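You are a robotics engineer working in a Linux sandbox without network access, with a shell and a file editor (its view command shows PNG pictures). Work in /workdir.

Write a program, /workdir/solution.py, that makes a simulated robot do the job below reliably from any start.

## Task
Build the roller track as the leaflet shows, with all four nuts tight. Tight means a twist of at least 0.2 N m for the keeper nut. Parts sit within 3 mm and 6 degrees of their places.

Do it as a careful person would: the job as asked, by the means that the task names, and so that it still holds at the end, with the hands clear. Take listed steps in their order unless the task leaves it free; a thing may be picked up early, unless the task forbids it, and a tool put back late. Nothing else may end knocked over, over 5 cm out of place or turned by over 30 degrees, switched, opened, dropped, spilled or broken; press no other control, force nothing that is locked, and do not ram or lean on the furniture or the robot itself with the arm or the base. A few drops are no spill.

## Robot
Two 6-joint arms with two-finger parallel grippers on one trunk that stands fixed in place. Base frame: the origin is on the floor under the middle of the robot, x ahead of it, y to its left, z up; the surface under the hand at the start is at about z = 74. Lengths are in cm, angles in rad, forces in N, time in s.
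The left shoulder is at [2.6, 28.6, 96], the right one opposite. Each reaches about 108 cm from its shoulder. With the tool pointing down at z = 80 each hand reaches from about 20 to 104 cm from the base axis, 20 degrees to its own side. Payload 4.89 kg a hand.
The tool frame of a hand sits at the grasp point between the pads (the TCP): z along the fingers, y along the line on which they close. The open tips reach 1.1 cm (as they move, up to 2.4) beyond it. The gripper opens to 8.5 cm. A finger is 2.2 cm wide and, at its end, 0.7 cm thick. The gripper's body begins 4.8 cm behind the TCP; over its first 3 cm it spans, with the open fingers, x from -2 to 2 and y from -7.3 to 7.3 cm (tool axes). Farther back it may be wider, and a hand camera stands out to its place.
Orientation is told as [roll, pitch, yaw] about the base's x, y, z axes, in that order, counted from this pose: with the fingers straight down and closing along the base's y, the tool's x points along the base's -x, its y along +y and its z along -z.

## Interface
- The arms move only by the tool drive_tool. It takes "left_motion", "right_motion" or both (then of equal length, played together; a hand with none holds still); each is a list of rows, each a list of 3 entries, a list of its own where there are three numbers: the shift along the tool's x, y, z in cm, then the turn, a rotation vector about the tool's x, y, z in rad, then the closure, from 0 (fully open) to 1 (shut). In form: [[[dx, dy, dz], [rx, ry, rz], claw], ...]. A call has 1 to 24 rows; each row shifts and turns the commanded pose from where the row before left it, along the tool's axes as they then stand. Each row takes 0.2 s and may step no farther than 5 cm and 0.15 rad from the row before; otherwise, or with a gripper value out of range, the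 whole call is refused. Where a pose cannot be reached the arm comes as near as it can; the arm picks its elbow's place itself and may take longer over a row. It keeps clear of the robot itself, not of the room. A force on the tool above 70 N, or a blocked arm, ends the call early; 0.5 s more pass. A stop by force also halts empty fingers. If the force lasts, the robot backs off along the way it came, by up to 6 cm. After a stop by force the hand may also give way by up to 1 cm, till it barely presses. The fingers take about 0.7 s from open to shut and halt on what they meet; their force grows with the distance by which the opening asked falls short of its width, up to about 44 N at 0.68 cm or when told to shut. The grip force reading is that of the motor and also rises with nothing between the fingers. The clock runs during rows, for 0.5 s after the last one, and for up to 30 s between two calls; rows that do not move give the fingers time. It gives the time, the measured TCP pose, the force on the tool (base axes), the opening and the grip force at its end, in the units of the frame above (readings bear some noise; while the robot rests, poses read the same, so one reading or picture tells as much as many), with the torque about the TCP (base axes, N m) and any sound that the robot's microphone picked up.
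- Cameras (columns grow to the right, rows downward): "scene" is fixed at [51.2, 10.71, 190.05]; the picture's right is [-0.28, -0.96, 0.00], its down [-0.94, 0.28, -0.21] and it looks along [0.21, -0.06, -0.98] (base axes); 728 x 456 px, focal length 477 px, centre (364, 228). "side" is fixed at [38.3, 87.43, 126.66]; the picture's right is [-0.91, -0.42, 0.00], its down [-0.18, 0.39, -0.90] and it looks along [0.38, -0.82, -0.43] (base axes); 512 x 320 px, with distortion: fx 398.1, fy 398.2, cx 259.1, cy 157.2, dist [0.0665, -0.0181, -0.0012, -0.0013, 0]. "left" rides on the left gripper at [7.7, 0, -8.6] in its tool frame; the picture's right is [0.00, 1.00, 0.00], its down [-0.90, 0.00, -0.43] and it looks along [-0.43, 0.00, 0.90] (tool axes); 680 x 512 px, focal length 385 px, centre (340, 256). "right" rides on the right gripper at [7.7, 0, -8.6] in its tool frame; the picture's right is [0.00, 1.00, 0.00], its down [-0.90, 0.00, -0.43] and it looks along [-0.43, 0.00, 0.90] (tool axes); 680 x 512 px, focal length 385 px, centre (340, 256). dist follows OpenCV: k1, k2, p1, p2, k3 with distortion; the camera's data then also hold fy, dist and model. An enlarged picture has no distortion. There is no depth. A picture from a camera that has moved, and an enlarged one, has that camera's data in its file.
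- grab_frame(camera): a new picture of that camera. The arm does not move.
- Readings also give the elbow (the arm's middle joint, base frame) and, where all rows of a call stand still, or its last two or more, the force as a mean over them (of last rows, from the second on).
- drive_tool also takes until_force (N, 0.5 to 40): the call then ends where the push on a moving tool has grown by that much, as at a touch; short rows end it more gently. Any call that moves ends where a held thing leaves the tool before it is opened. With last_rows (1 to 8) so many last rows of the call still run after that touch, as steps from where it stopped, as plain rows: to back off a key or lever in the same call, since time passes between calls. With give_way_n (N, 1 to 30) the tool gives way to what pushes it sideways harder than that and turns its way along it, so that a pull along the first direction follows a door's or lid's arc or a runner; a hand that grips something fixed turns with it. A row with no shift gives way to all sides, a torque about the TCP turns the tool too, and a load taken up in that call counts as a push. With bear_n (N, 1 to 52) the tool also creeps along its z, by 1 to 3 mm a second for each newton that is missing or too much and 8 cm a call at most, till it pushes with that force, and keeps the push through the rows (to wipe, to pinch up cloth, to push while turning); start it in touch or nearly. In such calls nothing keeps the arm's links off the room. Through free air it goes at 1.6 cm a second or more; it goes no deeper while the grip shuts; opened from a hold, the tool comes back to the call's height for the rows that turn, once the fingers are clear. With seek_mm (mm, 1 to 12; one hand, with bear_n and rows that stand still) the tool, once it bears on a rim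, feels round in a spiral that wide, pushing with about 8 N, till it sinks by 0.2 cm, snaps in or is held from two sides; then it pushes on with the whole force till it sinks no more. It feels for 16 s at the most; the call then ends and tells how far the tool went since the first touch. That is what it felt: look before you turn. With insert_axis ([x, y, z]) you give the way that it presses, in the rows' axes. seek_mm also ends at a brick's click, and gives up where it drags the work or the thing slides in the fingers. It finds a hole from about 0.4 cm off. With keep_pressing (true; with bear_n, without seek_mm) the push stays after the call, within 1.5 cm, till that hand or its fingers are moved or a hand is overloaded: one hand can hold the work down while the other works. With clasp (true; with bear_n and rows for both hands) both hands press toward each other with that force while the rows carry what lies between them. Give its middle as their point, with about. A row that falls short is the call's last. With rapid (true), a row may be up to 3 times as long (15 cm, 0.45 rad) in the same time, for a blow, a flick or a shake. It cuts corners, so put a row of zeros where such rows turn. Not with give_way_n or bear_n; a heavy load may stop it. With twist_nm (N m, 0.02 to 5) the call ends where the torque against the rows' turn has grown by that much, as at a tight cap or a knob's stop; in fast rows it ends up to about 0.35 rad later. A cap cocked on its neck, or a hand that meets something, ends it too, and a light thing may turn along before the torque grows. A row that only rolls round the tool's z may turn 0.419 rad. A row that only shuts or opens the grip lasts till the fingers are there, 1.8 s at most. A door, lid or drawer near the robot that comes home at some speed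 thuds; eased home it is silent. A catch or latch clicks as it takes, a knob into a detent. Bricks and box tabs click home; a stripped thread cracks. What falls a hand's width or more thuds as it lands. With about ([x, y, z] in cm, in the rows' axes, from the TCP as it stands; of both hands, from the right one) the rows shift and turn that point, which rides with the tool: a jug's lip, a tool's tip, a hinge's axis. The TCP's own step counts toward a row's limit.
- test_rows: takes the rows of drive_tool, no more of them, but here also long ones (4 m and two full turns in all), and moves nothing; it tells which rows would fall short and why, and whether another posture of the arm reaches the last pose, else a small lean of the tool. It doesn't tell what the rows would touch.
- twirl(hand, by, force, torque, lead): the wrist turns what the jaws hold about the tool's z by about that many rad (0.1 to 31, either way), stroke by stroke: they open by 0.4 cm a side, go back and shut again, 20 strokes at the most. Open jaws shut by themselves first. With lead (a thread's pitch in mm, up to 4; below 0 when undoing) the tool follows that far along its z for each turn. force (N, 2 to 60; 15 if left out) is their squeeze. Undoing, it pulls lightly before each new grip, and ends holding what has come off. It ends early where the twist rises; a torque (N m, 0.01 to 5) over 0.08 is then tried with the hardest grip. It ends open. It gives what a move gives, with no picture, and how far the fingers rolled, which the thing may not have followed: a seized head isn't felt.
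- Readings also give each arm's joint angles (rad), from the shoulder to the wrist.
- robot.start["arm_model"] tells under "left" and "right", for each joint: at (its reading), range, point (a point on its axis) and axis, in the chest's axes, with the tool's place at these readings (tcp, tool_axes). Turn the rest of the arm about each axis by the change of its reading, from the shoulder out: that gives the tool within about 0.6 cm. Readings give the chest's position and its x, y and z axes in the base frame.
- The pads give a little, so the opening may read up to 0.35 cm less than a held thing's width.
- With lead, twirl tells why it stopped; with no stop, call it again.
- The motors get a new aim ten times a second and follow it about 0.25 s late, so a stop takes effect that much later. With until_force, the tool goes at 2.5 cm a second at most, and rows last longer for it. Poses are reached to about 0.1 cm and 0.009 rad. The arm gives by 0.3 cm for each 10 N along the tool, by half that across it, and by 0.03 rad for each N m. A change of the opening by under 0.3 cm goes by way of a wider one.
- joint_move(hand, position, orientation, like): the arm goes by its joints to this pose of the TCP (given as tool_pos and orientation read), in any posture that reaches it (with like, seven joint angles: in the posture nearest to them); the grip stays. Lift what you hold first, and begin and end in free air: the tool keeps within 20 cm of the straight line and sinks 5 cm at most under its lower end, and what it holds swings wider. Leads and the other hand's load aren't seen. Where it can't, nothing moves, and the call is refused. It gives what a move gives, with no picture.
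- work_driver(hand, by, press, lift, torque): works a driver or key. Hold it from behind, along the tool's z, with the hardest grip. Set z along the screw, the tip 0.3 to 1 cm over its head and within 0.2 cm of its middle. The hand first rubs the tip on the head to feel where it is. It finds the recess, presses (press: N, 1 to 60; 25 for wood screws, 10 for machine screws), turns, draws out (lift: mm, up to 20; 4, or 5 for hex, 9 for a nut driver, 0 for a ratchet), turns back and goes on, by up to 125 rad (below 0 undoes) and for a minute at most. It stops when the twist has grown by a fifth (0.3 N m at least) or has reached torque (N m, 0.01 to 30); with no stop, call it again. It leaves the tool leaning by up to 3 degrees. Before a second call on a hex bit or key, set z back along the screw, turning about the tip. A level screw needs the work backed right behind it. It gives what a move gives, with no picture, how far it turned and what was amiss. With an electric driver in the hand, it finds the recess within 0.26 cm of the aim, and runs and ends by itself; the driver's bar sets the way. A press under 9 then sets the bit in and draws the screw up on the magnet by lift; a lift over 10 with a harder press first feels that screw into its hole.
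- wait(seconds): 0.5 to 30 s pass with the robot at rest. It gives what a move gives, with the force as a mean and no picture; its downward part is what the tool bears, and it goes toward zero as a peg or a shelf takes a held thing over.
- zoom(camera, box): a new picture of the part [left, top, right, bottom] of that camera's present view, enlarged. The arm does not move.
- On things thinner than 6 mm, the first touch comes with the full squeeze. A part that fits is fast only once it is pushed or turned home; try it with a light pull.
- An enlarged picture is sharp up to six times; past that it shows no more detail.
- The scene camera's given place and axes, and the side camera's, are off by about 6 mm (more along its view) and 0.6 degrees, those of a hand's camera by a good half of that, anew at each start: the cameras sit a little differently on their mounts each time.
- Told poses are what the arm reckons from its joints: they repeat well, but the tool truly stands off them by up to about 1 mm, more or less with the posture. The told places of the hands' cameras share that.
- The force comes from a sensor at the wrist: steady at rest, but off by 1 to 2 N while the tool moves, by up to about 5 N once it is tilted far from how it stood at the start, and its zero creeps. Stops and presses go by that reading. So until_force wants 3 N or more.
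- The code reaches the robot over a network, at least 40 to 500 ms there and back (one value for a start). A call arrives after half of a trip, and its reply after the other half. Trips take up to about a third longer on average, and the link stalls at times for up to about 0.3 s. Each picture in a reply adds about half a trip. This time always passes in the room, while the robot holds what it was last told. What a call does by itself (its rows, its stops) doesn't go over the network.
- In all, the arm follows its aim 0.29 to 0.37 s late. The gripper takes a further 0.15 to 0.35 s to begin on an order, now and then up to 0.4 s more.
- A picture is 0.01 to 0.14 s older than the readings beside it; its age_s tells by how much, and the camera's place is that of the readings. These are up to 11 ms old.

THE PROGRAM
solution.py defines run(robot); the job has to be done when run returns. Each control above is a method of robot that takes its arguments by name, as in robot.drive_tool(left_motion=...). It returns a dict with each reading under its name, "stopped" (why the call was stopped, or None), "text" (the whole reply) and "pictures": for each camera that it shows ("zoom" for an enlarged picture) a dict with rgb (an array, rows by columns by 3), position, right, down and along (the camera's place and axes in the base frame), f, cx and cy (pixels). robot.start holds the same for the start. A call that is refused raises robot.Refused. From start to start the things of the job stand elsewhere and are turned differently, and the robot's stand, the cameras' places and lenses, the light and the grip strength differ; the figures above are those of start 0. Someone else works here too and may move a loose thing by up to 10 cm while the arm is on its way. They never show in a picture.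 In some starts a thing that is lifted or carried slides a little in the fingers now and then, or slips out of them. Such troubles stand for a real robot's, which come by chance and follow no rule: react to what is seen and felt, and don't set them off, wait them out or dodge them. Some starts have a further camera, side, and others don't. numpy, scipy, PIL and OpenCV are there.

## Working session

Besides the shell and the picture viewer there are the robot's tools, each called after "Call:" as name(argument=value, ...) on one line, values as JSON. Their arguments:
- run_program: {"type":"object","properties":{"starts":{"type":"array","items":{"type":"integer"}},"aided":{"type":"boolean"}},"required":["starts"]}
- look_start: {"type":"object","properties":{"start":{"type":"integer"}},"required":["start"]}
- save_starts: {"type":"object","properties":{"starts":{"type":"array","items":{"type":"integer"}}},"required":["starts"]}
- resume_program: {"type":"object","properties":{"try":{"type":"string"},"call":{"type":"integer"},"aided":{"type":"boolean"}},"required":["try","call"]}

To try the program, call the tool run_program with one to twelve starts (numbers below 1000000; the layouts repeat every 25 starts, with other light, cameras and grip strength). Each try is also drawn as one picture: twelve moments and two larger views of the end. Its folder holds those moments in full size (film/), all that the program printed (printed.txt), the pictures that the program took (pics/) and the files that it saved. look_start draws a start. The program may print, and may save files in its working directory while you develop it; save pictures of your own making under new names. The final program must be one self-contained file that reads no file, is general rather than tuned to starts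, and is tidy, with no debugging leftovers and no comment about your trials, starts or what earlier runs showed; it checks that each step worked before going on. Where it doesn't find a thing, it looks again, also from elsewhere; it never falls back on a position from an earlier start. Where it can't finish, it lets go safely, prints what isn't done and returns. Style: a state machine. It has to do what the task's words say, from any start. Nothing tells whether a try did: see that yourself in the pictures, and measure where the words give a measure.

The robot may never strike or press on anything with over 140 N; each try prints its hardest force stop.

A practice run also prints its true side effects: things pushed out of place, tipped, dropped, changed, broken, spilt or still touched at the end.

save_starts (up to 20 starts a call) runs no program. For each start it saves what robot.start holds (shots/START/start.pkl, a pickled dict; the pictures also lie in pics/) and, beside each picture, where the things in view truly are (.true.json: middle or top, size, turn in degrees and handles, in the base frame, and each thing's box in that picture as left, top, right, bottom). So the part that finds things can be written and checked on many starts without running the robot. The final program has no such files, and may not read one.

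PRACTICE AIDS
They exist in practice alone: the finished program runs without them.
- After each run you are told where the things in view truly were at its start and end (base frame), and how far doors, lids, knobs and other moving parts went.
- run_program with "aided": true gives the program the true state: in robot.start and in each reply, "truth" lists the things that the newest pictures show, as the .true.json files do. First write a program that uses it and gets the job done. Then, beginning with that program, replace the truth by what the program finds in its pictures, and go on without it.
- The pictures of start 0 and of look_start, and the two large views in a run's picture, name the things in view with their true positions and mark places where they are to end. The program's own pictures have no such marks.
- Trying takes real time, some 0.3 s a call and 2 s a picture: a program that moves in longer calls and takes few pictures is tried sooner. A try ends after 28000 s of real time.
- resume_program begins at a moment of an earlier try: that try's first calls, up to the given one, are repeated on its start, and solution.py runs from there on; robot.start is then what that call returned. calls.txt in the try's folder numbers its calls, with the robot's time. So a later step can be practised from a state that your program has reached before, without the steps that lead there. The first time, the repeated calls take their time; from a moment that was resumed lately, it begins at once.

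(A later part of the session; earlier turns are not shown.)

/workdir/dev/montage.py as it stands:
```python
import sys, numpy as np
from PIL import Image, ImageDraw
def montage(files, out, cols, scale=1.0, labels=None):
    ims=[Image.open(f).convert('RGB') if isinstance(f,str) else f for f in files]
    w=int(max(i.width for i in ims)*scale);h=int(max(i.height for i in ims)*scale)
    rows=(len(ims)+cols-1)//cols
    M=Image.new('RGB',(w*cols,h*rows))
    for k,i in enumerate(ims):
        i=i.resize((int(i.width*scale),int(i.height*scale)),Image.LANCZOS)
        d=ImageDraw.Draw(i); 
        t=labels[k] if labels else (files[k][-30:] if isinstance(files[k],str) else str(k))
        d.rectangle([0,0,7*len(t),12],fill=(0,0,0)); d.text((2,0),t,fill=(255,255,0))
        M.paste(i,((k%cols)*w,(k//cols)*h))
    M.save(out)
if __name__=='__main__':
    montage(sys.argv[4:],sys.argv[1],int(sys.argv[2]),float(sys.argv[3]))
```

```bash
cd /workdir && cat src/c_sight.py && cat dev/dims.py && cat dev/d1.py && cat dev/base.py
```

```text
# ----------------------------------------------------------------------------------------------
# Pictures, and fitting the edges of a shape to them.
# ----------------------------------------------------------------------------------------------

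def sample(image, pixels):
    """Bilinear values of an image at an array of (column, row) places."""
    flat = pixels.reshape(-1, 2).astype(np.float32)
    padded = np.vstack([flat, np.zeros((-len(flat) % 512, 2), np.float32)]).reshape(-1, 512, 2)
    values = cv2.remap(image, padded, None, cv2.INTER_LINEAR, borderMode=cv2.BORDER_REPLICATE)
    return values.reshape(-1, *image.shape[2:])[:len(flat)].reshape(*pixels.shape[:-1], *image.shape[2:])


class Sight:
    """One picture, with the pose of its camera and the bodies that may stand in the way."""

    def __init__(self, picture, camera, blockers=()):
        self.rgb = picture["rgb"]
        self.size = np.array(self.rgb.shape[1::-1])
        self.f = picture["f"]
        self.centre = np.array([picture["cx"], picture["cy"]]) - 0.5
        self.camera = camera
        self.blockers = list(blockers)
        self.tones = [cv2.GaussianBlur(np.log(self.rgb.astype(np.float32) + 30), (0, 0), 0.6)]
        self.tensors = {}

    @property
    def eye(self):
        return self.camera[:3, 3]

    def project(self, points):
        local = (points - self.eye) @ self.camera[:3, :3]
        return self.centre + self.f * local[..., :2] / np.maximum(local[..., 2:], 0.5)

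    def scale(self, point):
        """Pixels per cm at a point."""
        return self.f / max((point - self.eye) @ self.camera[:3, 2], 3.0)

    def onto(self, pixels, height):
        """Where the rays through the pixels meet a level plane."""
        rays = np.concatenate([(pixels - self.centre) / self.f, np.ones(pixels.shape[:-1] + (1,))], -1)
        rays = rays @ self.camera[:3, :3].T
        return self.eye + rays * (height - self.eye[2]) / np.minimum(rays[..., 2:], -1e-3)

    def frames(self, pixels, margin=3):
        return ((pixels > margin) & (pixels < self.size - 1 - margin)).all(-1)

    def sees(self, points, others=()):
        """Which points are in the picture with neither a blocker nor one of the others before them."""
        seen = self.frames(self.project(points))
        for shape, T in [*self.blockers, *others]:
            if seen.any():
                back = inv(T)
                seen[seen] = ~shape.hides(apply(back, self.eye), apply(back, points[seen]), -0.04)
        return seen

    def outline(self, shape, T, others=(), limit=900):
        """Visible edge points of a shape (base frame), their pixels and their normals in the picture."""
        eye = apply(inv(T), self.eye)
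        points, tangents = shape.edges(eye)
        keep = np.flatnonzero(self.frames(self.project(apply(T, points))))
        keep = keep[::1 + len(keep) // (2 * limit)]
        keep = keep[~shape.hides(eye, points[keep])]
        points, tangents = apply(T, points[keep]), tangents[keep] @ T[:3, :3].T
        keep = self.sees(points, others) & (norm(np.cross(tangents, unit(points - self.eye))) > 0.2)
        points, tangents = points[keep], tangents[keep]
        pixels = self.project(points)
        along = unit(self.project(points + 0.01 * tangents) - pixels)
        return points, pixels, along[:, ::-1] * (-1, 1)

    def tone(self, level):
        while len(self.tones) <= level:
            self.tones.append(cv2.pyrDown(self.tones[-1]))
        return self.tones[level]

    def steps(self, pixels, normals, reach):
        """The three clearest steps of tone along each normal: their offsets and weights.

        A step counts only as far as it lasts, so seams and scratches are passed over."""
        level = max(0, math.ceil(math.log2(reach / 7)))
        n = math.ceil(2 * reach / 2 ** level) + 1
        s = np.arange(-n - 5, n + 6) * 0.5
        line = pixels[:, None] / 2 ** level + s[:, None] * normals[:, None]
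        aside = 1.3 * normals[:, None, ::-1] * (-1, 1)
        profile = sum(sample(self.tone(level), line + k * aside) for k in (-1, 0, 1)) / 3
        narrow = profile[:, 6:-4] - profile[:, 4:-6]
        slope = norm(narrow)
        lasting = ((profile[:, 10:] - profile[:, :-10]) * unit(narrow)).sum(2)
        before, here, after = slope[:, :-2], slope[:, 1:-1], slope[:, 2:]
        height = np.minimum(3 * here, lasting[:, 1:-1]) * (here >= before) * (here > after)
        offset = s[6:-6] + 0.25 * np.clip((before - after) / np.minimum(before - 2 * here + after, -1e-9), -2, 2)
        best = np.argsort(-height, 1)[:, :3]
        weight = np.clip((np.take_along_axis(height, best, 1) - 0.05) / 0.25, 0, 1)
        return np.take_along_axis(offset, best, 1) * 2 ** level, weight

    def edginess(self, pixels, normals, level):
        """How well the picture shows an edge with that normal at each pixel, from -1 to 1."""
        if level not in self.tensors:
            gx, gy = (cv2.Sobel(self.tone(level), -1, *d, scale=1 / 8) for d in ((1, 0), (0, 1)))
            self.tensors[level] = np.stack([(gx * gx).sum(2), (gx * gy).sum(2), (gy * gy).sum(2)], 2)
        xx, xy, yy = np.moveaxis(sample(self.tensors[level], pixels / 2 ** level), -1, 0)
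        nx, ny = normals.T.astype(np.float32)
        across = np.maximum(xx * nx * nx + 2 * xy * nx * ny + yy * ny * ny, 0)
        lead = np.sqrt(across) - np.sqrt(np.maximum(xx + yy - across, 0))
        return lead / (abs(lead) + 0.06)

    def leverage(self, points, normals, frame):
        """Pixels that each edge point moves along its normal per small shift and turn in a frame."""
        local = (points - self.eye) @ self.camera[:3, :3]
        depth = local[:, 2:]
        slope = np.hstack([normals, -(normals * local[:, :2]).sum(1, keepdims=True) / depth]) * self.f / depth
        slope = slope @ self.camera[:3, :3].T @ frame[:3, :3]
        return np.hstack([slope, np.cross(apply(inv(frame), points), slope)])


def twist(step):
    return pose(step[:3], rot(step[3:]))


def settle(leverage, offsets, weights, reach, stiffness, strayed):
    """The step that best brings edge points onto steps of tone, held back by a prior."""
    step = np.zeros(leverage.shape[1])
    rows = np.arange(len(offsets))
    for width in (0.7, 0.5, 0.35, 0.25, 0.2, 0.2):
        miss = (offsets - (leverage @ step)[:, None]) / np.maximum(width * reach, 0.6)[:, None]
        trust = weights / (1 + miss ** 2) ** 2
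        choice = trust.argmax(1)
        weighted = leverage.T * (trust[rows, choice] / np.maximum(0.3 * reach, 1) ** 2)
        step = np.linalg.solve(weighted @ leverage + np.diag(stiffness),
                               weighted @ offsets[rows, choice] - stiffness * strayed)
    return step


def fit(shape, T, sights, freedom, slack, axes=None, others=()):
    """Moves a shape from the pose T till its edges match the pictures.

    freedom: how far it may plausibly shift along and turn about the given axes; slack: cm it may be off."""
    frame = pose(T[:3, 3], axes)
    start = inv(frame) @ T
    strayed = np.zeros(6)
    for share in (1, 0.5, 0.25, 0.12):
        terms = []
        for sight in sights:
            points, pixels, normals = sight.outline(shape, T, others)
            if len(points) > 8:
                reach = max(2.0, share * slack * sight.scale(points.mean(0)))
                terms.append((sight.leverage(points, normals, frame), *sight.steps(pixels, normals, reach),
                              np.full(len(points), reach)))
        if not terms:
            break
        strayed += settle(*map(np.concatenate, zip(*terms)), 1 / np.array(freedom) ** 2, strayed)
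        T = frame @ twist(strayed) @ start
    return T


def support(shape, T, sight, others=(), within=0.05):
    """The share of a shape's visible edge points that lie on a step of tone, and their number."""
    points, pixels, normals = sight.outline(shape, T, others)
    if len(points) < 8:
        return 0.0, len(points)
    reach = max(1.2, within * sight.scale(points.mean(0)))
    offsets, weights = sight.steps(pixels, normals, reach + 1)
    return float((np.minimum(2 * weights, 1) * (abs(offsets) < reach)).max(1).mean()), len(points)


def lock_on(shape, T, sight, shifts, others=()):
    """Of the given shifts of a shape, the one under which its edges show best, with its score."""
    points, _, normals = sight.outline(shape, T, others, limit=250)
    if len(points) < 8:
        return -1.0, T
    spacing = np.sort(norm(shifts - shifts[0]))[1] * sight.scale(points.mean(0))
    level = int(np.clip(round(math.log2(spacing / 1.5)), 0, 4))
    scores = sight.edginess(sight.project(points + shifts[:, None]), normals, level).mean(1)
    return scores.max(), shifted(T, shifts[scores.argmax()])


def grid(reach, spacing, u=X, v=Y):
    """Shifts on a square grid in the plane of u and v."""
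    s = np.arange(-round(reach / spacing), round(reach / spacing) + 1) * spacing
    return (s[:, None, None] * u + s[None, :, None] * v).reshape(-1, 3)
import sys,pickle
exec(open('/workdir/src/a_geom.py').read()); exec(open('/workdir/src/c_sight.py').read())
from PIL import Image
from montage import montage
np.set_printoptions(precision=3,suppress=True,linewidth=200)
DOWN=np.diag([-1.,1.,-1.])
def tool_pose(r,h): return pose(r[h+'_tool_pos'],Rotation.from_euler('xyz',r[h+'_orientation']).as_matrix()@DOWN)
a=math.atan2(0.4295,0.903)
MOUNT=pose([7.69,0,-8.6],np.array([[0,1,0],[-math.cos(a),0,-math.sin(a)],[-math.sin(a),0,math.cos(a)]]).T)
def load(n,run): return pickle.load(open(f'/workdir/runs/{run}/{n}.pkl','rb'))
def walls(x,y,ix,iy,t,z):
    return [box((x-ix-t,x-ix),(y-iy-t,y+iy+t),z),box((x+ix,x+ix+t),(y-iy-t,y+iy+t),z),box((x-ix,x+ix),(y-iy-t,y-iy),z),box((x-ix,x+ix),(y+iy,y+iy+t),z)]
def fingers(op):
    z=-3.75+1.1
    return Shape([b for s in(-1,1) for b in (box((-1.1,1.1),(s*op/2,s*(op/2+0.75)),(z,1.1)),box((-0.8,0.8),(s*(op/2+0.7),s*(op/2+1.4)),(z,0.6)),box((-2,2),(s*(op/2-0.3),s*7.6),(-8,z)))])
FING=fingers(8.53)
def owner(shape,P):
    d=np.stack([abs(shape.distance(P,slice(k,k+1))) for k in range(len(shape.centre))],1)
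    e=np.stack([np.sort(abs(abs(P-shape.centre[k])-shape.half[k]),1)[:,1] if not shape.is_round[k] else abs(norm((P-shape.centre[k])*shape.round[k])-shape.radius[k]) for k in range(len(shape.centre))],1)
    k=(d+e).argmin(1); return k,(P-shape.centre[k])/shape.half[k]
def draw(s,items,gain=1.4,scale=1,crop=False):
    im=np.clip(s.rgb*gain,0,255).astype(np.uint8)
    if scale!=1: im=cv2.resize(im,None,fx=scale,fy=scale,interpolation=cv2.INTER_CUBIC)
    for sh,T,col in items:
        P,uv,n=s.outline(sh,T,limit=5000)
        for u,v in (uv+0.5)*scale-0.5: im[int(round(v)),int(round(u))]=col
    if crop and len(uv):
        lo=np.maximum(uv.min(0)*scale-20,0).astype(int);hi=(uv.max(0)*scale+20).astype(int);im=im[lo[1]:hi[1],lo[0]:hi[0]]
    return Image.fromarray(im)
def getviews(names,runs=('004_start0','004_start25')):
    V=[]
    for run in runs:
      for h,ns in names.items():
        for n in ns.split():
            p,r=load(n,run);B=tool_pose(r,h);v=Sight(p,B@MOUNT,[(FING,B)]);v.base=B;v.key=h+run[-2:];v.name=n;v.e=np.zeros(6);v.r=r;V.append(v)
    return V
def ba(V,build,D,free,T,M,slacks,Tfree=(1,1,1e-5,1e-6,1e-6,0.05),Mfree=1.0,sig=(0.04,0.0005),step=0.15,intool=False):
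    D=dict(D);M=dict(M);keys=sorted(M);nd=len(free);N=6+nd+6*len(keys)+6*len(V)
    for sl in slacks:
        sol=build(D);shape=Shape(sol,step);dS=[]
        for k in free:
            d2=dict(D);d2[k]+=0.01;s2=build(d2)
            dS.append((np.array([b[0]-a[0] for a,b in zip(sol,s2)])/0.01,np.array([b[1]-a[1] for a,b in zip(sol,s2)])/0.01))
        terms=[];stray=np.zeros(N)
        for i,v in enumerate(V):
            B=v.base@twist(v.e);v.camera=B@M[v.key]@MOUNT;Tv=B@T if intool else T
            o=6+nd+6*len(keys)+6*i;stray[o:o+6]=v.e
            P,uv,n=v.outline(shape,Tv)
            if len(P)<10: continue
            reach=max(2,sl*v.scale(P.mean(0)))
            J=np.zeros((len(P),N));J[:,:6]=v.leverage(P,n,Tv)
            k,u=owner(shape,apply(inv(Tv),P))
            for j,(dc,dh) in enumerate(dS): J[:,6+j]=((dc[k]+dh[k]*u)*J[:,:3]).sum(1)
            Jt=-v.leverage(P,n,B)
            if not intool: J[:,o:o+6]=Jt
            o=6+nd+6*keys.index(v.key);J[:,o:o+6]=Jt
            terms.append((J,*v.steps(uv,n,reach),np.full(len(P),reach)))
        st=np.r_[Tfree,[0.3]*nd,np.tile(np.r_[[Mfree]*3,[Mfree*0.02]*3],len(keys)),np.tile(np.r_[[sig[0]]*3,[sig[1]]*3],len(V))]
        x=settle(*map(np.concatenate,zip(*terms)),1/st**2,stray)
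        T=T@twist(x[:6])
        for j,k in enumerate(free): D[k]+=x[6+j]
        for j,k in enumerate(keys): M[k]=twist(x[6+nd+6*j:12+nd+6*j])@M[k]
        for i,v in enumerate(V): o=6+nd+6*len(keys)+6*i;v.e=v.e+x[o:o+6]
    for v in V: v.camera=v.base@twist(v.e)@M[v.key]@MOUNT
    print('T',T[:3,3],rotvec(T)*57.3); print({k:float(round(D[k],3)) for k in free})
    return D,T,M
from dims import *
def plate_solids(d):
    g=type('g',(),d)
    S=[box((-g.px,g.px),(-g.py,g.py),(0,g.pz))]
    for s in(-1,1):
        S.append(box((s*g.rx-g.ix-g.wt,s*g.rx+g.ix+g.wt),(-g.ry,g.ry),(g.pz,g.rz)))
        for y in(-g.ps,0,g.ps): S+=walls(s*g.rx,y,g.ix,g.iy,g.wt,(g.rz,g.wz))
        for t in(-1,1):
            S+=[rod(s*g.rx,t*g.sy,(g.rz,g.sz),g.sr),rod(s*g.rx,t*g.sy,(g.sz,g.tz),g.tr),rod(s*g.bx,t*g.by,(g.pz,g.bz),g.br)]
        S+=[rod(s*g.gx,g.gy,(g.pz,g.gz),g.gr),rod(s*g.gx,g.gy,(g.gz,g.hz),g.hr)]
    S+=walls(0,g.ky,g.kix,g.kiy,g.kt,(g.pz,g.kz))
    return S
D=dict(px=8.1,py=19,pz=0.8,rx=6.45,ry=13.5,rz=2.6,ps=7.5,wz=3.6,wt=0.4,sy=12,sr=0.9,tr=0.4,sz=4.85,tz=6.7,gx=3.45,gy=16.5,gr=0.9,gz=3.85,hr=0.5,hz=8.0,ky=-16.2,kix=2.06,kiy=0.86,kt=0.5,kz=2.8,ix=0.86,iy=1.36,bx=6.75,by=17.5,br=0.75,bz=1.0)
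if __name__=='__main__':
    V=getviews({'left':'roller0 roller1 pins0 pins1 pins2 pins3','right':'pocket0 pocket1 pocket2 pocket3 stud0 stud1 stud2 socket0 socket1 socket2 plate0 plate1 plate2 plate3'})
    _,_,M=pickle.load(open('ba4_tool.pkl','rb'))
    D,T,M=ba(V,plate_solids,D,[],pose([85,0,74]),M,[0.3,0.2,0.15,0.1])
    D,T,M=ba(V,plate_solids,D,[k for k in D if k!='ps'],T,M,[0.2,0.15,0.1,0.1,0.06,0.06,0.04,0.04])
    for k in M: print(k,M[k][:3,3],rotvec(M[k])*57.3)
    E=np.array([v.e for v in V]);print('rms',np.sqrt((E**2).mean(0))*[1,1,1,57.3,57.3,57.3])
    sh=Shape(plate_solids(D),0.15)
    for v in V: print(v.key,v.name,v.base[:3,:3]@v.e[:3],v.base[:3,:3]@v.e[3:]*57.3,np.round(support(sh,T,v),2))
    pickle.dump((D,T,M),open('d1.pkl','wb'))
import numpy as np, time, pickle
from scipy.spatial.transform import Rotation as Rot
DOWN = np.diag([-1.,1.,-1.])
def rv(v): return Rot.from_rotvec(v).as_matrix()
def tool_R(o): return Rot.from_euler('xyz', o).as_matrix() @ DOWN
def pose(r, h): return np.array(r[h+'_tool_pos'],float), tool_R(r[h+'_orientation'])
def rows_to(p0,R0,p1,R1,claw,step=4.0,turn=0.14):
    w = Rot.from_matrix(R0.T@R1).as_rotvec()
    n = max(1,int(np.ceil(max(np.linalg.norm(p1-p0)/step, np.linalg.norm(w)/turn))))
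    rows=[];R=R0
    for i in range(n):
        rows.append([(R.T@(p1-p0)/n).tolist(),(w/n).tolist(),claw]); R=R@rv(w/n)
    return rows
def ori(yaw=0,pitch=0,roll=0):
    return rv([0,0,yaw])@rv([0,-pitch,0])@rv([roll,0,0])@DOWN
class A:
    def __init__(s,robot):
        s.robot=robot; s.r=robot.start; s.claw={'left':0,'right':0}
    def move(s,h,p,R=None,claw=None,step=4.0,**kw):
        if claw is not None: s.claw[h]=claw
        p0,R0=pose(s.r,h)
        if R is None: R=R0
        rows=rows_to(p0,R0,np.array(p,float),R,s.claw[h],step)
        for i in range(0,len(rows),24):
            t=time.time()
            s.r=s.robot.drive_tool(**{h+'_motion':rows[i:i+24]},**kw)
        p1,R1=pose(s.r,h)
        print('move',h,np.round(p,2),'->',p1,'rot err',np.round(Rot.from_matrix(R1@R.T).as_rotvec(),3),'F',s.r[h+'_ft_force'],'op',s.r[h+'_opening'],s.r['stopped'],'clk',s.r['clock'],'real %.1f'%(time.time()-t),list(s.r['pictures']))
        return s.r
    def pic(s,h,name=None,box=None):
        t=time.time()
        r=s.robot.grab_frame(camera=h) if box is None else s.robot.zoom(camera=h,box=box)
        p=list(r['pictures'].values())[0]
        print('pic %.1f'%(time.time()-t), [k for k in r if k!='pictures'][:4])
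        if name: pickle.dump((p,{k:v for k,v in s.r.items() if k!='pictures'}),open(name+'.pkl','wb'))
        return p
def project(c,P):
    d=np.asarray(P,float)-c['position']; z=d@c['along']
    return np.stack([c['cx']+c['f']*(d@c['right'])/z, c['cy']+c['f']*(d@c['down'])/z],-1)
CAMP=np.array([7.7,0,-8.6]); CAMR=np.array([[0,1,0],[-0.903,0,-0.4295],[-0.4295,0,0.903]])
def handcam(r,h):
    p,R=pose(r,h); ax=CAMR@R.T
    return dict(position=p+R@CAMP,right=ax[0],down=ax[1],along=ax[2],f=385.2,cx=340,cy=256)
def zbox(c,P,k,W=680,H=512):
    u,v=project(c,P); w,h=W/k/2,H/k/2
    u=np.clip(u,w,W-w);v=np.clip(v,h,H-h)
    return [int(u-w),int(v-h),int(u+w),int(v+h)]
```

```bash
cd /workdir && ls runs/004_start0 shots/0 shots/0/* && cat dev/pk.py dev/montage.py dev/e2.py && cd dev && python pk.py 004_start0 m1.png 3 0.9 guide0 guide1 guide2 roller0 roller1 roller2 rack0 rack1 rack2
```

```text
shots/0/start.pkl

runs/004_start0:
bar0.pkl
bar1.pkl
block0.pkl
block1.pkl
block2.pkl
calls.txt
film
film.png
g1.pkl
g1c.pkl
g2.pkl
g2c.pkl
g3.pkl
g3c.pkl
g4.pkl
g4c.pkl
g5.pkl
g5c.pkl
guide0.pkl
guide1.pkl
guide2.pkl
holder0.pkl
holder1.pkl
nut0.pkl
nut1.pkl
nut2.pkl
pics
pins0.pkl
pins1.pkl
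pins2.pkl
pins3.pkl
plate0.pkl
plate1.pkl
plate2.pkl
plate3.pkl
pocket0.pkl
pocket1.pkl
pocket2.pkl
pocket3.pkl
printed.txt
rack0.pkl
rack1.pkl
rack2.pkl
roller0.pkl
roller1.pkl
roller2.pkl
socket0.pkl
socket1.pkl
socket2.pkl
solution.py
stop0.pkl
stop1.pkl
stud0.pkl
stud1.pkl
stud2.pkl

shots/0:
pics
start.pkl

shots/0/pics:
000_left.json
000_left.png
000_left.true.json
000_right.json
000_right.png
000_right.true.json
000_scene.json
000_scene.png
000_scene.true.json
000_side.json
000_side.png
000_side.true.json
import sys,pickle
sys.path.insert(0,'/workdir/dev')
from montage import montage
from PIL import Image
run,out,cols,scale=sys.argv[1:5]
ims=[Image.fromarray(pickle.load(open(f'/workdir/runs/{run}/{n}.pkl','rb'))[0]['rgb']) for n in sys.argv[5:]]
montage(ims,out,int(cols),float(scale),sys.argv[5:])
import sys, numpy as np
from PIL import Image, ImageDraw
def montage(files, out, cols, scale=1.0, labels=None):
    ims=[Image.open(f).convert('RGB') if isinstance(f,str) else f for f in files]
    w=int(max(i.width for i in ims)*scale);h=int(max(i.height for i in ims)*scale)
    rows=(len(ims)+cols-1)//cols
    M=Image.new('RGB',(w*cols,h*rows))
    for k,i in enumerate(ims):
        i=i.resize((int(i.width*scale),int(i.height*scale)),Image.LANCZOS)
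        d=ImageDraw.Draw(i); 
        t=labels[k] if labels else (files[k][-30:] if isinstance(files[k],str) else str(k))
        d.rectangle([0,0,7*len(t),12],fill=(0,0,0)); d.text((2,0),t,fill=(255,255,0))
        M.paste(i,((k%cols)*w,(k//cols)*h))
    M.save(out)
if __name__=='__main__':
    montage(sys.argv[4:],sys.argv[1],int(sys.argv[2]),float(sys.argv[3]))
def run(robot):
    t0=time.time(); print('T0',time.time())
    a=A(robot)
    side=robot.start['pictures']['side']
    P=np.array([65,30,100.])
    d=P-side['position']; d/=np.linalg.norm(d)
    z=np.array([0,0,-1.]); z-=d*(d@z); z/=np.linalg.norm(z)
    y=-d; R1=np.stack([np.cross(y,z),y,z],1)
    x=d;  R2=np.stack([x,np.cross(z,x),z],1)
    for n,R,cl in (('g1',R1,0),('g2',R2,0),('g3',R2,0.35),('g4',R2,0.65),('g5',R2,1)):
        a.move('left',P+z*5,R,claw=cl); r=robot.wait(seconds=0.5); a.r=r
        a.pic('side',n,zbox(side,P-z*3,2.2 if n in('g1','g2') else 3.5,512,320))
        a.pic('left',n+'c')
    a.claw['left']=0
    def look(h,P,name,k=3,views=((0,0,6),(0.9,0.0,8),(-0.9,0.3,6))):
        for i,(yaw,pitch,back) in enumerate(views):
            R=ori(yaw,pitch); a.move(h,np.array(P)+[0,0,back+3],R)
            a.pic(h,name+str(i),zbox(handcam(a.r,h),P,k))
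    look('left',[70.6,26.2,76],'guide',3)
    look('left',[73.1,14.2,75.9],'roller',1.4)
    look('left',[86.5,32.9,75],'rack',1.0,((0,0,10),(0.9,0,12),(-0.9,0.0,9)))
    look('left',[85,14,78],'pins',1.3,((0,0,8),(0.9,0,10),(-1.2,0.0,7),(-2.3,0.0,7)))
    a.move('left',[60,35,105],ori())
    look('right',[70.7,-38.3,75.1],'block',5,((0,0,6),(1.2,0.0,6),(-0.9,0.3,6)))
    look('right',[84.4,-23.2,74.8],'nut',5,((0,0,6),(0.9,0.0,6),(0,0.6,6)))
    look('right',[75.6,-29.2,77.7],'stop',2.5,((0,0,6),(1.2,0.0,6)))
    look('right',[93,-26,75],'holder',2.5,((0,0.3,8),(1.2,0.3,8)))
    look('right',[78.5,-7.5,77],'pocket',4,((0,0,6),(1.2,0.0,6),(-1.2,0,6),(0,-0.4,6)))
    look('right',[78.5,-12,79],'stud',4,((0,0,6),(1.2,0.0,6),(0,0.5,4)))
    look('right',[85,-16,76],'socket',3,((0,0,6),(1.2,0.0,6),(-1.2,0,6)))
    look('right',[72.3,-18,74.5],'bar',4,((0,0,7),(1.2,0.0,7)))
    look('right',[85,0,76],'plate',1,((0,0,22),(1.3,0.0,18),(-1.3,0,18),(2.5,0,15)))
    print('T1',time.time()-t0)
```

View /workdir/start0/pics/000_scene.png

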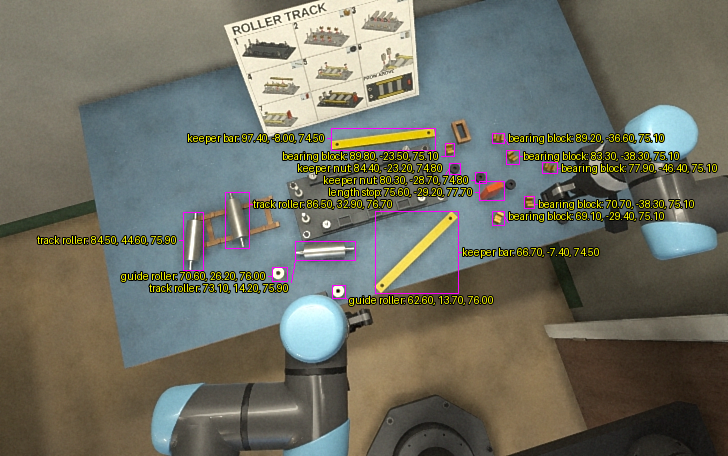

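View /workdir/dev/m1.png

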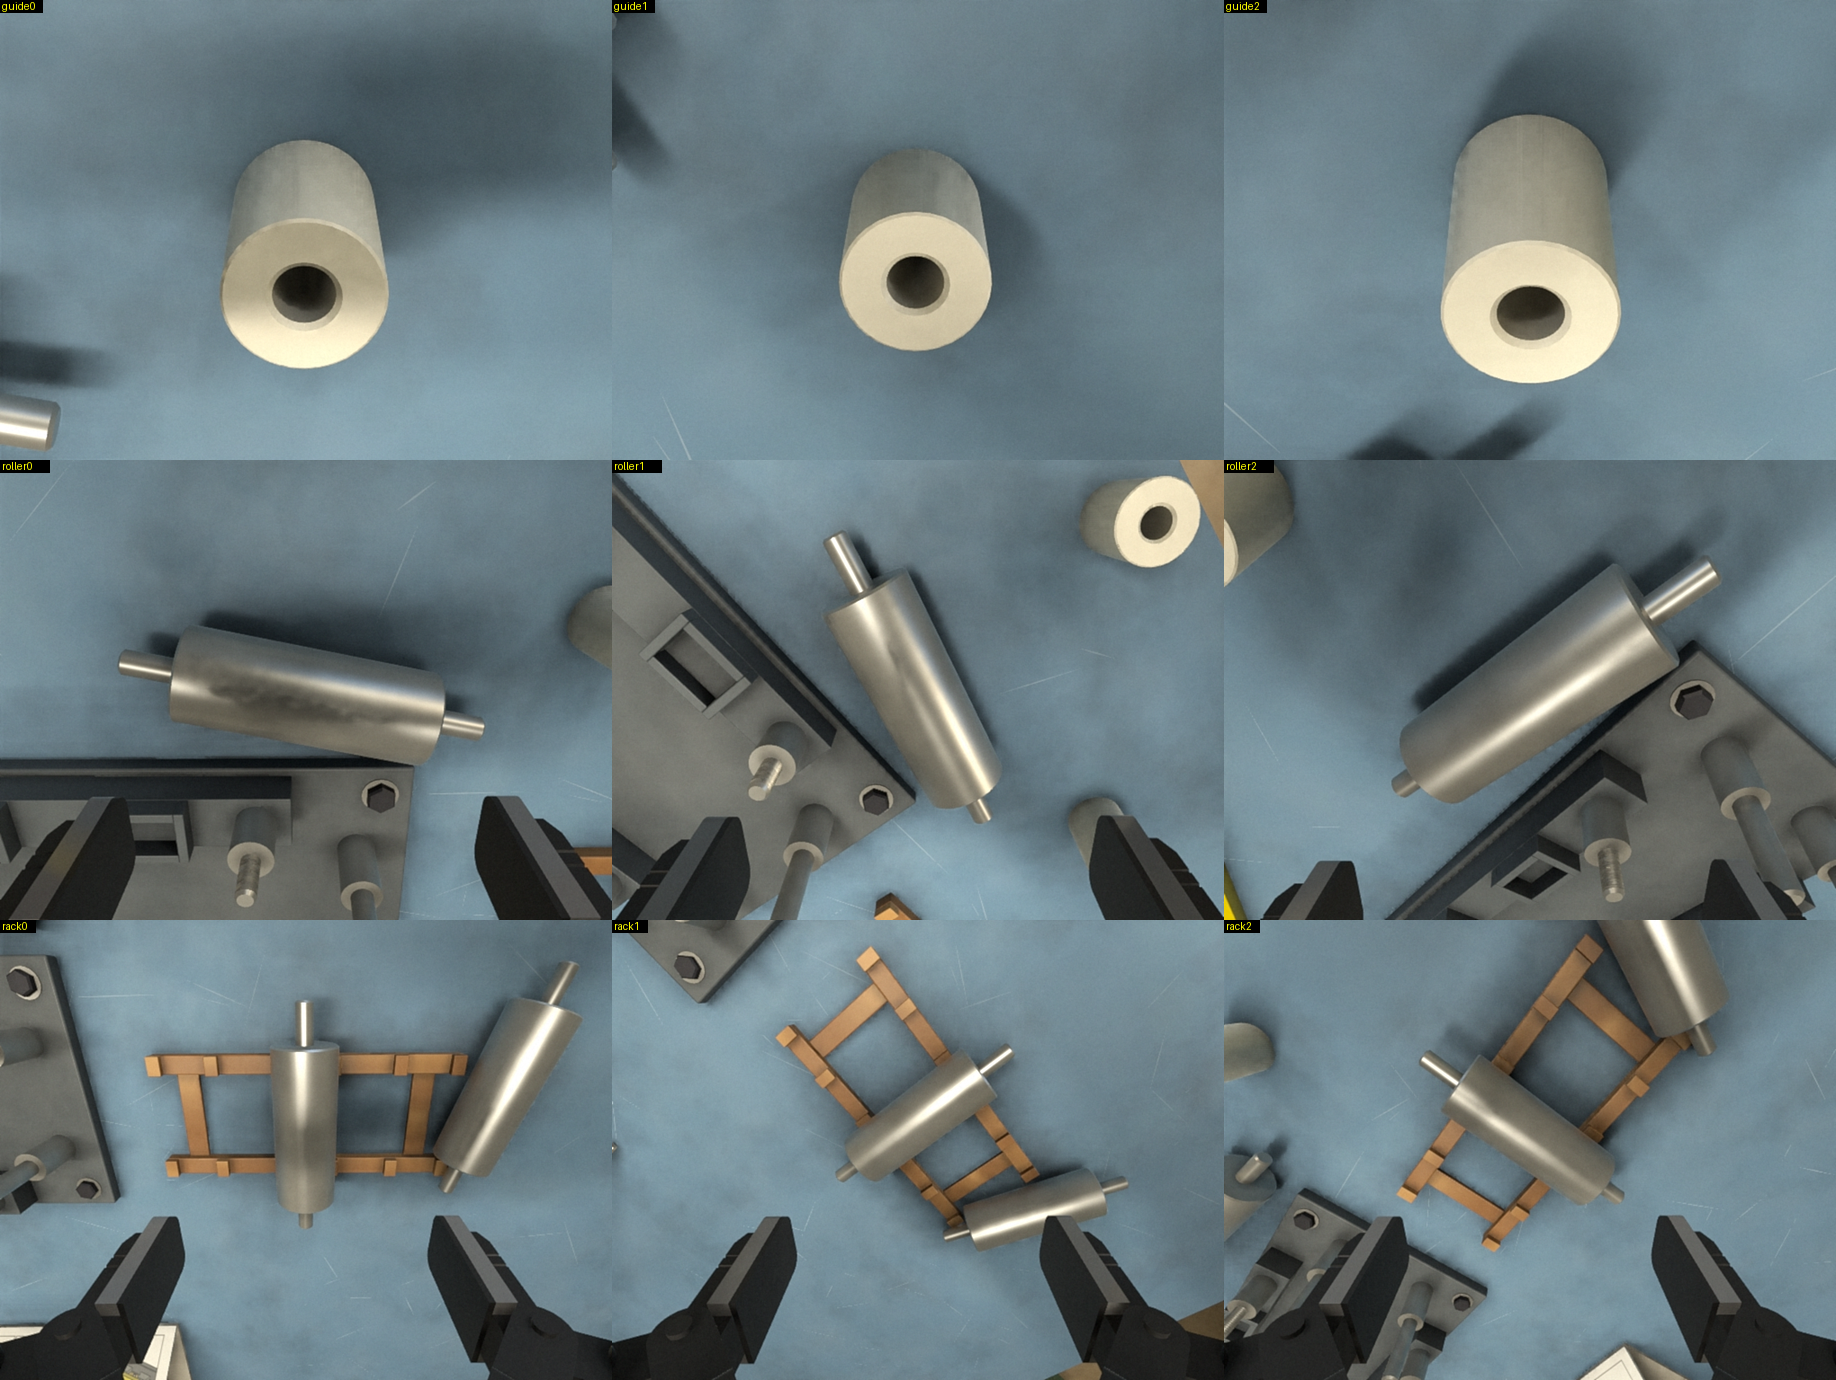

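```bash
cd /workdir/dev && python pk.py 004_start0 m1.png 4 0.7 block0 block1 block2 nut0 nut1 nut2 stop0 stop1 holder0 holder1 bar0 bar1 && python pk.py 004_start0 m2.png 4 0.7 g1c g3c g4c g5c g1 g2 g3 g4 g5 stud2 pocket1 pins3; cat ../shots/0/pics/000_scene.true.json | head -60; cat ../runs/004_start0/printed.txt | head -40
```

```text
{"time_s": 0.0, "things": [{"name": "bearing block", "centre": [83.3, -38.3, 75.1], "size": [2.6, 1.6, 2.2], "yaw": -164.0, "tilt": 0, "foot_top_z": [74.0, 76.2], "box": [506, 150, 519, 164]}, {"name": "bearing block", "centre": [69.1, -29.4, 75.1], "size": [2.6, 1.6, 2.2], "yaw": -44.0, "tilt": 0, "foot_top_z": [74.0, 76.2], "box": [492, 211, 504, 225]}, {"name": "bearing block", "centre": [89.8, -23.5, 75.1], "size": [2.6, 1.6, 2.2], "yaw": -9.0, "tilt": 0, "foot_top_z": [74.0, 76.2], "box": [445, 143, 454, 156]}, {"name": "bearing block", "centre": [70.7, -38.3, 75.1], "size": [2.6, 1.6, 2.2], "yaw": -17.0, "tilt": 0, "foot_top_z": [74.0, 76.2], "box": [524, 196, 534, 208]}, {"name": "bearing block", "centre": [77.9, -46.4, 75.1], "size": [2.6, 1.6, 2.2], "yaw": 50.0, "tilt": 0, "foot_top_z": [74.0, 76.2], "box": [542, 162, 557, 173]}, {"name": "bearing block", "centre": [89.2, -36.6, 75.1], "size": [2.6, 1.6, 2.2], "yaw": 63.0, "tilt": 0, "foot_top_z": [74.0, 76.2], "box": [492, 133, 504, 143]}, {"name": "track roller", "centre": [73.1, 14.2, 75.9], "size": [3.8, 14.4, 3.8], "yaw": 168.0, "tilt": 0, "foot_top_z": [74.0, 77.8], "box": [295, 241, 355, 260]}, {"name": "track roller", "centre": [86.5, 32.9, 76.7], "size": [3.8, 14.4, 3.8], "yaw": -90.0, "tilt": 2, "foot_top_z": [74.7, 78.7], "box": [225, 192, 249, 248]}, {"name": "track roller", "centre": [84.5, 44.6, 75.9], "size": [3.8, 14.4, 3.8], "yaw": -107.0, "tilt": 0, "foot_top_z":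 [74.0, 77.8], "box": [183, 212, 203, 270]}, {"name": "keeper bar", "centre": [66.7, -7.4, 74.5], "size": [27.0, 2.2, 1.0], "yaw": -62.0, "tilt": 0, "foot_top_z": [74.0, 75.0], "box": [375, 211, 458, 293]}, {"name": "guide roller", "centre": [70.6, 26.2, 76.0], "size": [2.8, 2.8, 4.0], "yaw": 70.0, "tilt": 0, "foot_top_z": [74.0, 78.0], "box": [272, 267, 287, 281]}, {"name": "keeper bar", "centre": [97.4, -8.0, 74.5], "size": [27.0, 2.2, 1.0], "yaw": -99.0, "tilt": 0, "foot_top_z": [74.0, 75.0], "box": [331, 128, 435, 150]}, {"name": "guide roller", "centre": [62.6, 13.7, 76.0], "size": [2.8, 2.8, 4.0], "yaw": 169.0, "tilt": 0, "foot_top_z": [74.0, 78.0], "box": [332, 285, 345, 298]}, {"name": "length stop", "centre": [75.6, -29.2, 77.7], "size": [1.6, 4.0, 7.5], "yaw": -175.0, "tilt": 0, "foot_top_z": [74.0, 81.5], "box": [479, 181, 504, 200]}, {"name": "keeper nut", "centre": [80.3, -28.7, 74.8], "size": [2.6, 2.6, 1.5], "yaw": -48.0, "tilt": 0, "foot_top_z": [74.0, 75.5], "box": [475, 172, 486, 183]}, {"name": "keeper nut", "centre": [84.4, -23.2, 74.8], "size": [2.6, 2.6, 1.5], "yaw": 75.0, "tilt": 0, "foot_top_z": [74.0, 75.5], "box": [449, 163, 460, 174]}]}T0 1798049501.8242972
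move left [64.18 31.76 95.39] -> [64.24 31.79 95.41] rot err [-0.002  0.003  0.001] F [0.4, 1.0, -0.1] op 8.53 None clk 2.1 real 1.8 []
pic 1.0 ['stopped', 'text', '2.21 times; it has an f, cx and cy of its own']
pic 1.1 ['stopped', 'text', 'taken']
move left [64.18 31.76 95.39] -> [64.2  31.78 95.4 ] rot err [ 0.004 -0.005 -0.002] F [0.5, 0.9, -0.2] op 8.53 None clk 6.8 real 2.6 []
pic 0.7 ['stopped', 'text', '2.21 times; it has an f, cx and cy of its own']
pic 1.9 ['stopped', 'text', 'taken']
move left [64.18 31.76 95.39] -> [64.2  31.77 95.4 ] rot err [ 0.003 -0.004 -0.003] F [0.3, 0.9, -0.5] op 5.51 None clk 9.9 real 1.4 []
pic 0.9 ['stopped', 'text', '3.51 times; it has an f, cx and cy of its own']
pic 1.0 ['stopped', 'text', 'taken']
move left [64.18 31.76 95.39] -> [64.21 31.76 95.41] rot err [-0.004  0.003  0.003] F [0.2, 0.9, -0.4] op 2.92 None clk 13.0 real 1.5 []
pic 0.9 ['stopped', 'text', '3.51 times; it has an f, cx and cy of its own']
pic 0.8 ['stopped', 'text', 'taken']
move left [64.18 31.76 95.39] -> [64.21 31.77 95.41] rot err [-0.004  0.003  0.003] F [0.5, 0.5, -0.4] op 0.0 None clk 16.0 real 1.4 []
pic 0.9 ['stopped', 'text', '3.51 times; it has an f, cx and cy of its own']
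pic 1.0 ['stopped', 'text', 'taken']
move left [70.6 26.2 85. ] -> [70.59 26.2  84.94] rot err [ 0.002 -0.004  0.   ] F [-0.4, 0.2, 0.2] op 8.53 None clk 21.2 real 3.2 []
pic 1.4 ['stopped', 'text', '2.99 times; it has an f, cx and cy of its own']
move left [70.6 26.2 87. ] -> [70.55 26.18 87.  ] rot err [-0.001  0.001 -0.001] F [0.2, 0.2, -0.8] op 8.53 None clk 23.6 real 2.2 []
pic 1.0 ['stopped', 'text', '2.99 times; it has an f, cx and cy of its own']
move left [70.6 26.2 85. ] -> [70.6  26.23 85.02] rot err [ 0.004 -0.002  0.004] F [-0.6, -0.7, 0.1] op 8.53 None clk 27.2 real 3.3 []
pic 1.5 ['stopped', 'text', '2.99 times; it has an f, cx and cy of its own']
move left [73.1 14.2 84.9] -> [73.04 14.14 84.9 ] rot err [-0.002  0.    -0.004] F [0.0, -0.5, 0.5] op 8.53 None clk 29.5 real 2.0 []
pic 1.0 ['stopped', 'text', '1.40 times; it has an f, cx and cy of its own']
move left [73.1 14.2 86.9] -> [73.07 14.19 86.97] rot err [-0.002  0.001  0.004] F [-0.6, 0.3, -0.5] op 8.53 None clk 31.9 real 2.2 []
pic 1.2 ['stopped', 'text', '1.40 times; it has an f, cx and cy of its own']
move left [73.1 14.2 84.9] -> [73.16 14.2  84.83] rot err [ 0.002 -0.003 -0.003] F [-0.2, -0.2, 0.3] op 8.53 None clk 35.6 real 3.6 []
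pic 1.5 ['stopped', 'text', '1.40 times; it has an f, cx and cy of its own']
move left [86.5 32.9 88. ] -> [86.5  32.97 87.95] rot err [-0.002  0.004 -0.002] F [-0.4, 0.1, 0.0] op 8.53 None clk 38.0 real 1.9 []
pic 1.1 ['stopped', 'text', '1.00 times; it has an f, cx and cy of its own']
move left [86.5 32.9 90. ] -> [86.49 32.84 90.  ] rot err [-0.003 -0.     0.004] F [-0.2, -0.1, -0.3] op 8.53 None clk 40.3 real 1.7 []
pic 1.0 ['stopped', 'text', '1.00 times; it has an f, cx and cy of its own']
move left [86.5 32.9 87. ] -> [86.49 32.85 86.93] rot err [ 0.003 -0.    -0.004] F [0.3, -0.1, -0.1] op 8.53 None clk 43.9 real 2.8 []
pic 1.4 ['stopped', 'text', '1.00 times; it has an f, cx and cy of its own']
move left [85 14 89] -> [85.08 14.03 88.96] rot err [ 0.005  0.003 -0.   ] F [0.0, -0.2, 0.1] op 8.53 None clk 46.2 real 1.9 []
pic 1.0 ['stopped', 'text', '1.30 times; it has an f, cx and cy of its own']
move left [85 14 91] -> [85.   14.02 91.04] rot err [-0.004 -0.002  0.004] F [0.1, -0.3, -0.5] op 8.53 None clk 48.5 real 2.3 []
pic 1.0 ['stopped', 'text', '1.30 times; it has an f, cx and cy of its own']
move left [85 14 88] -> [85.   14.   88.05] rot err [ 0.002  0.001 -0.004] F [0.2, -0.1, -0.4] op 8.53 None clk 52.7 real 2.4 []
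pic 1.2 ['stopped', 'text', '1.30 times; it has an f, cx and cy of its own']
```

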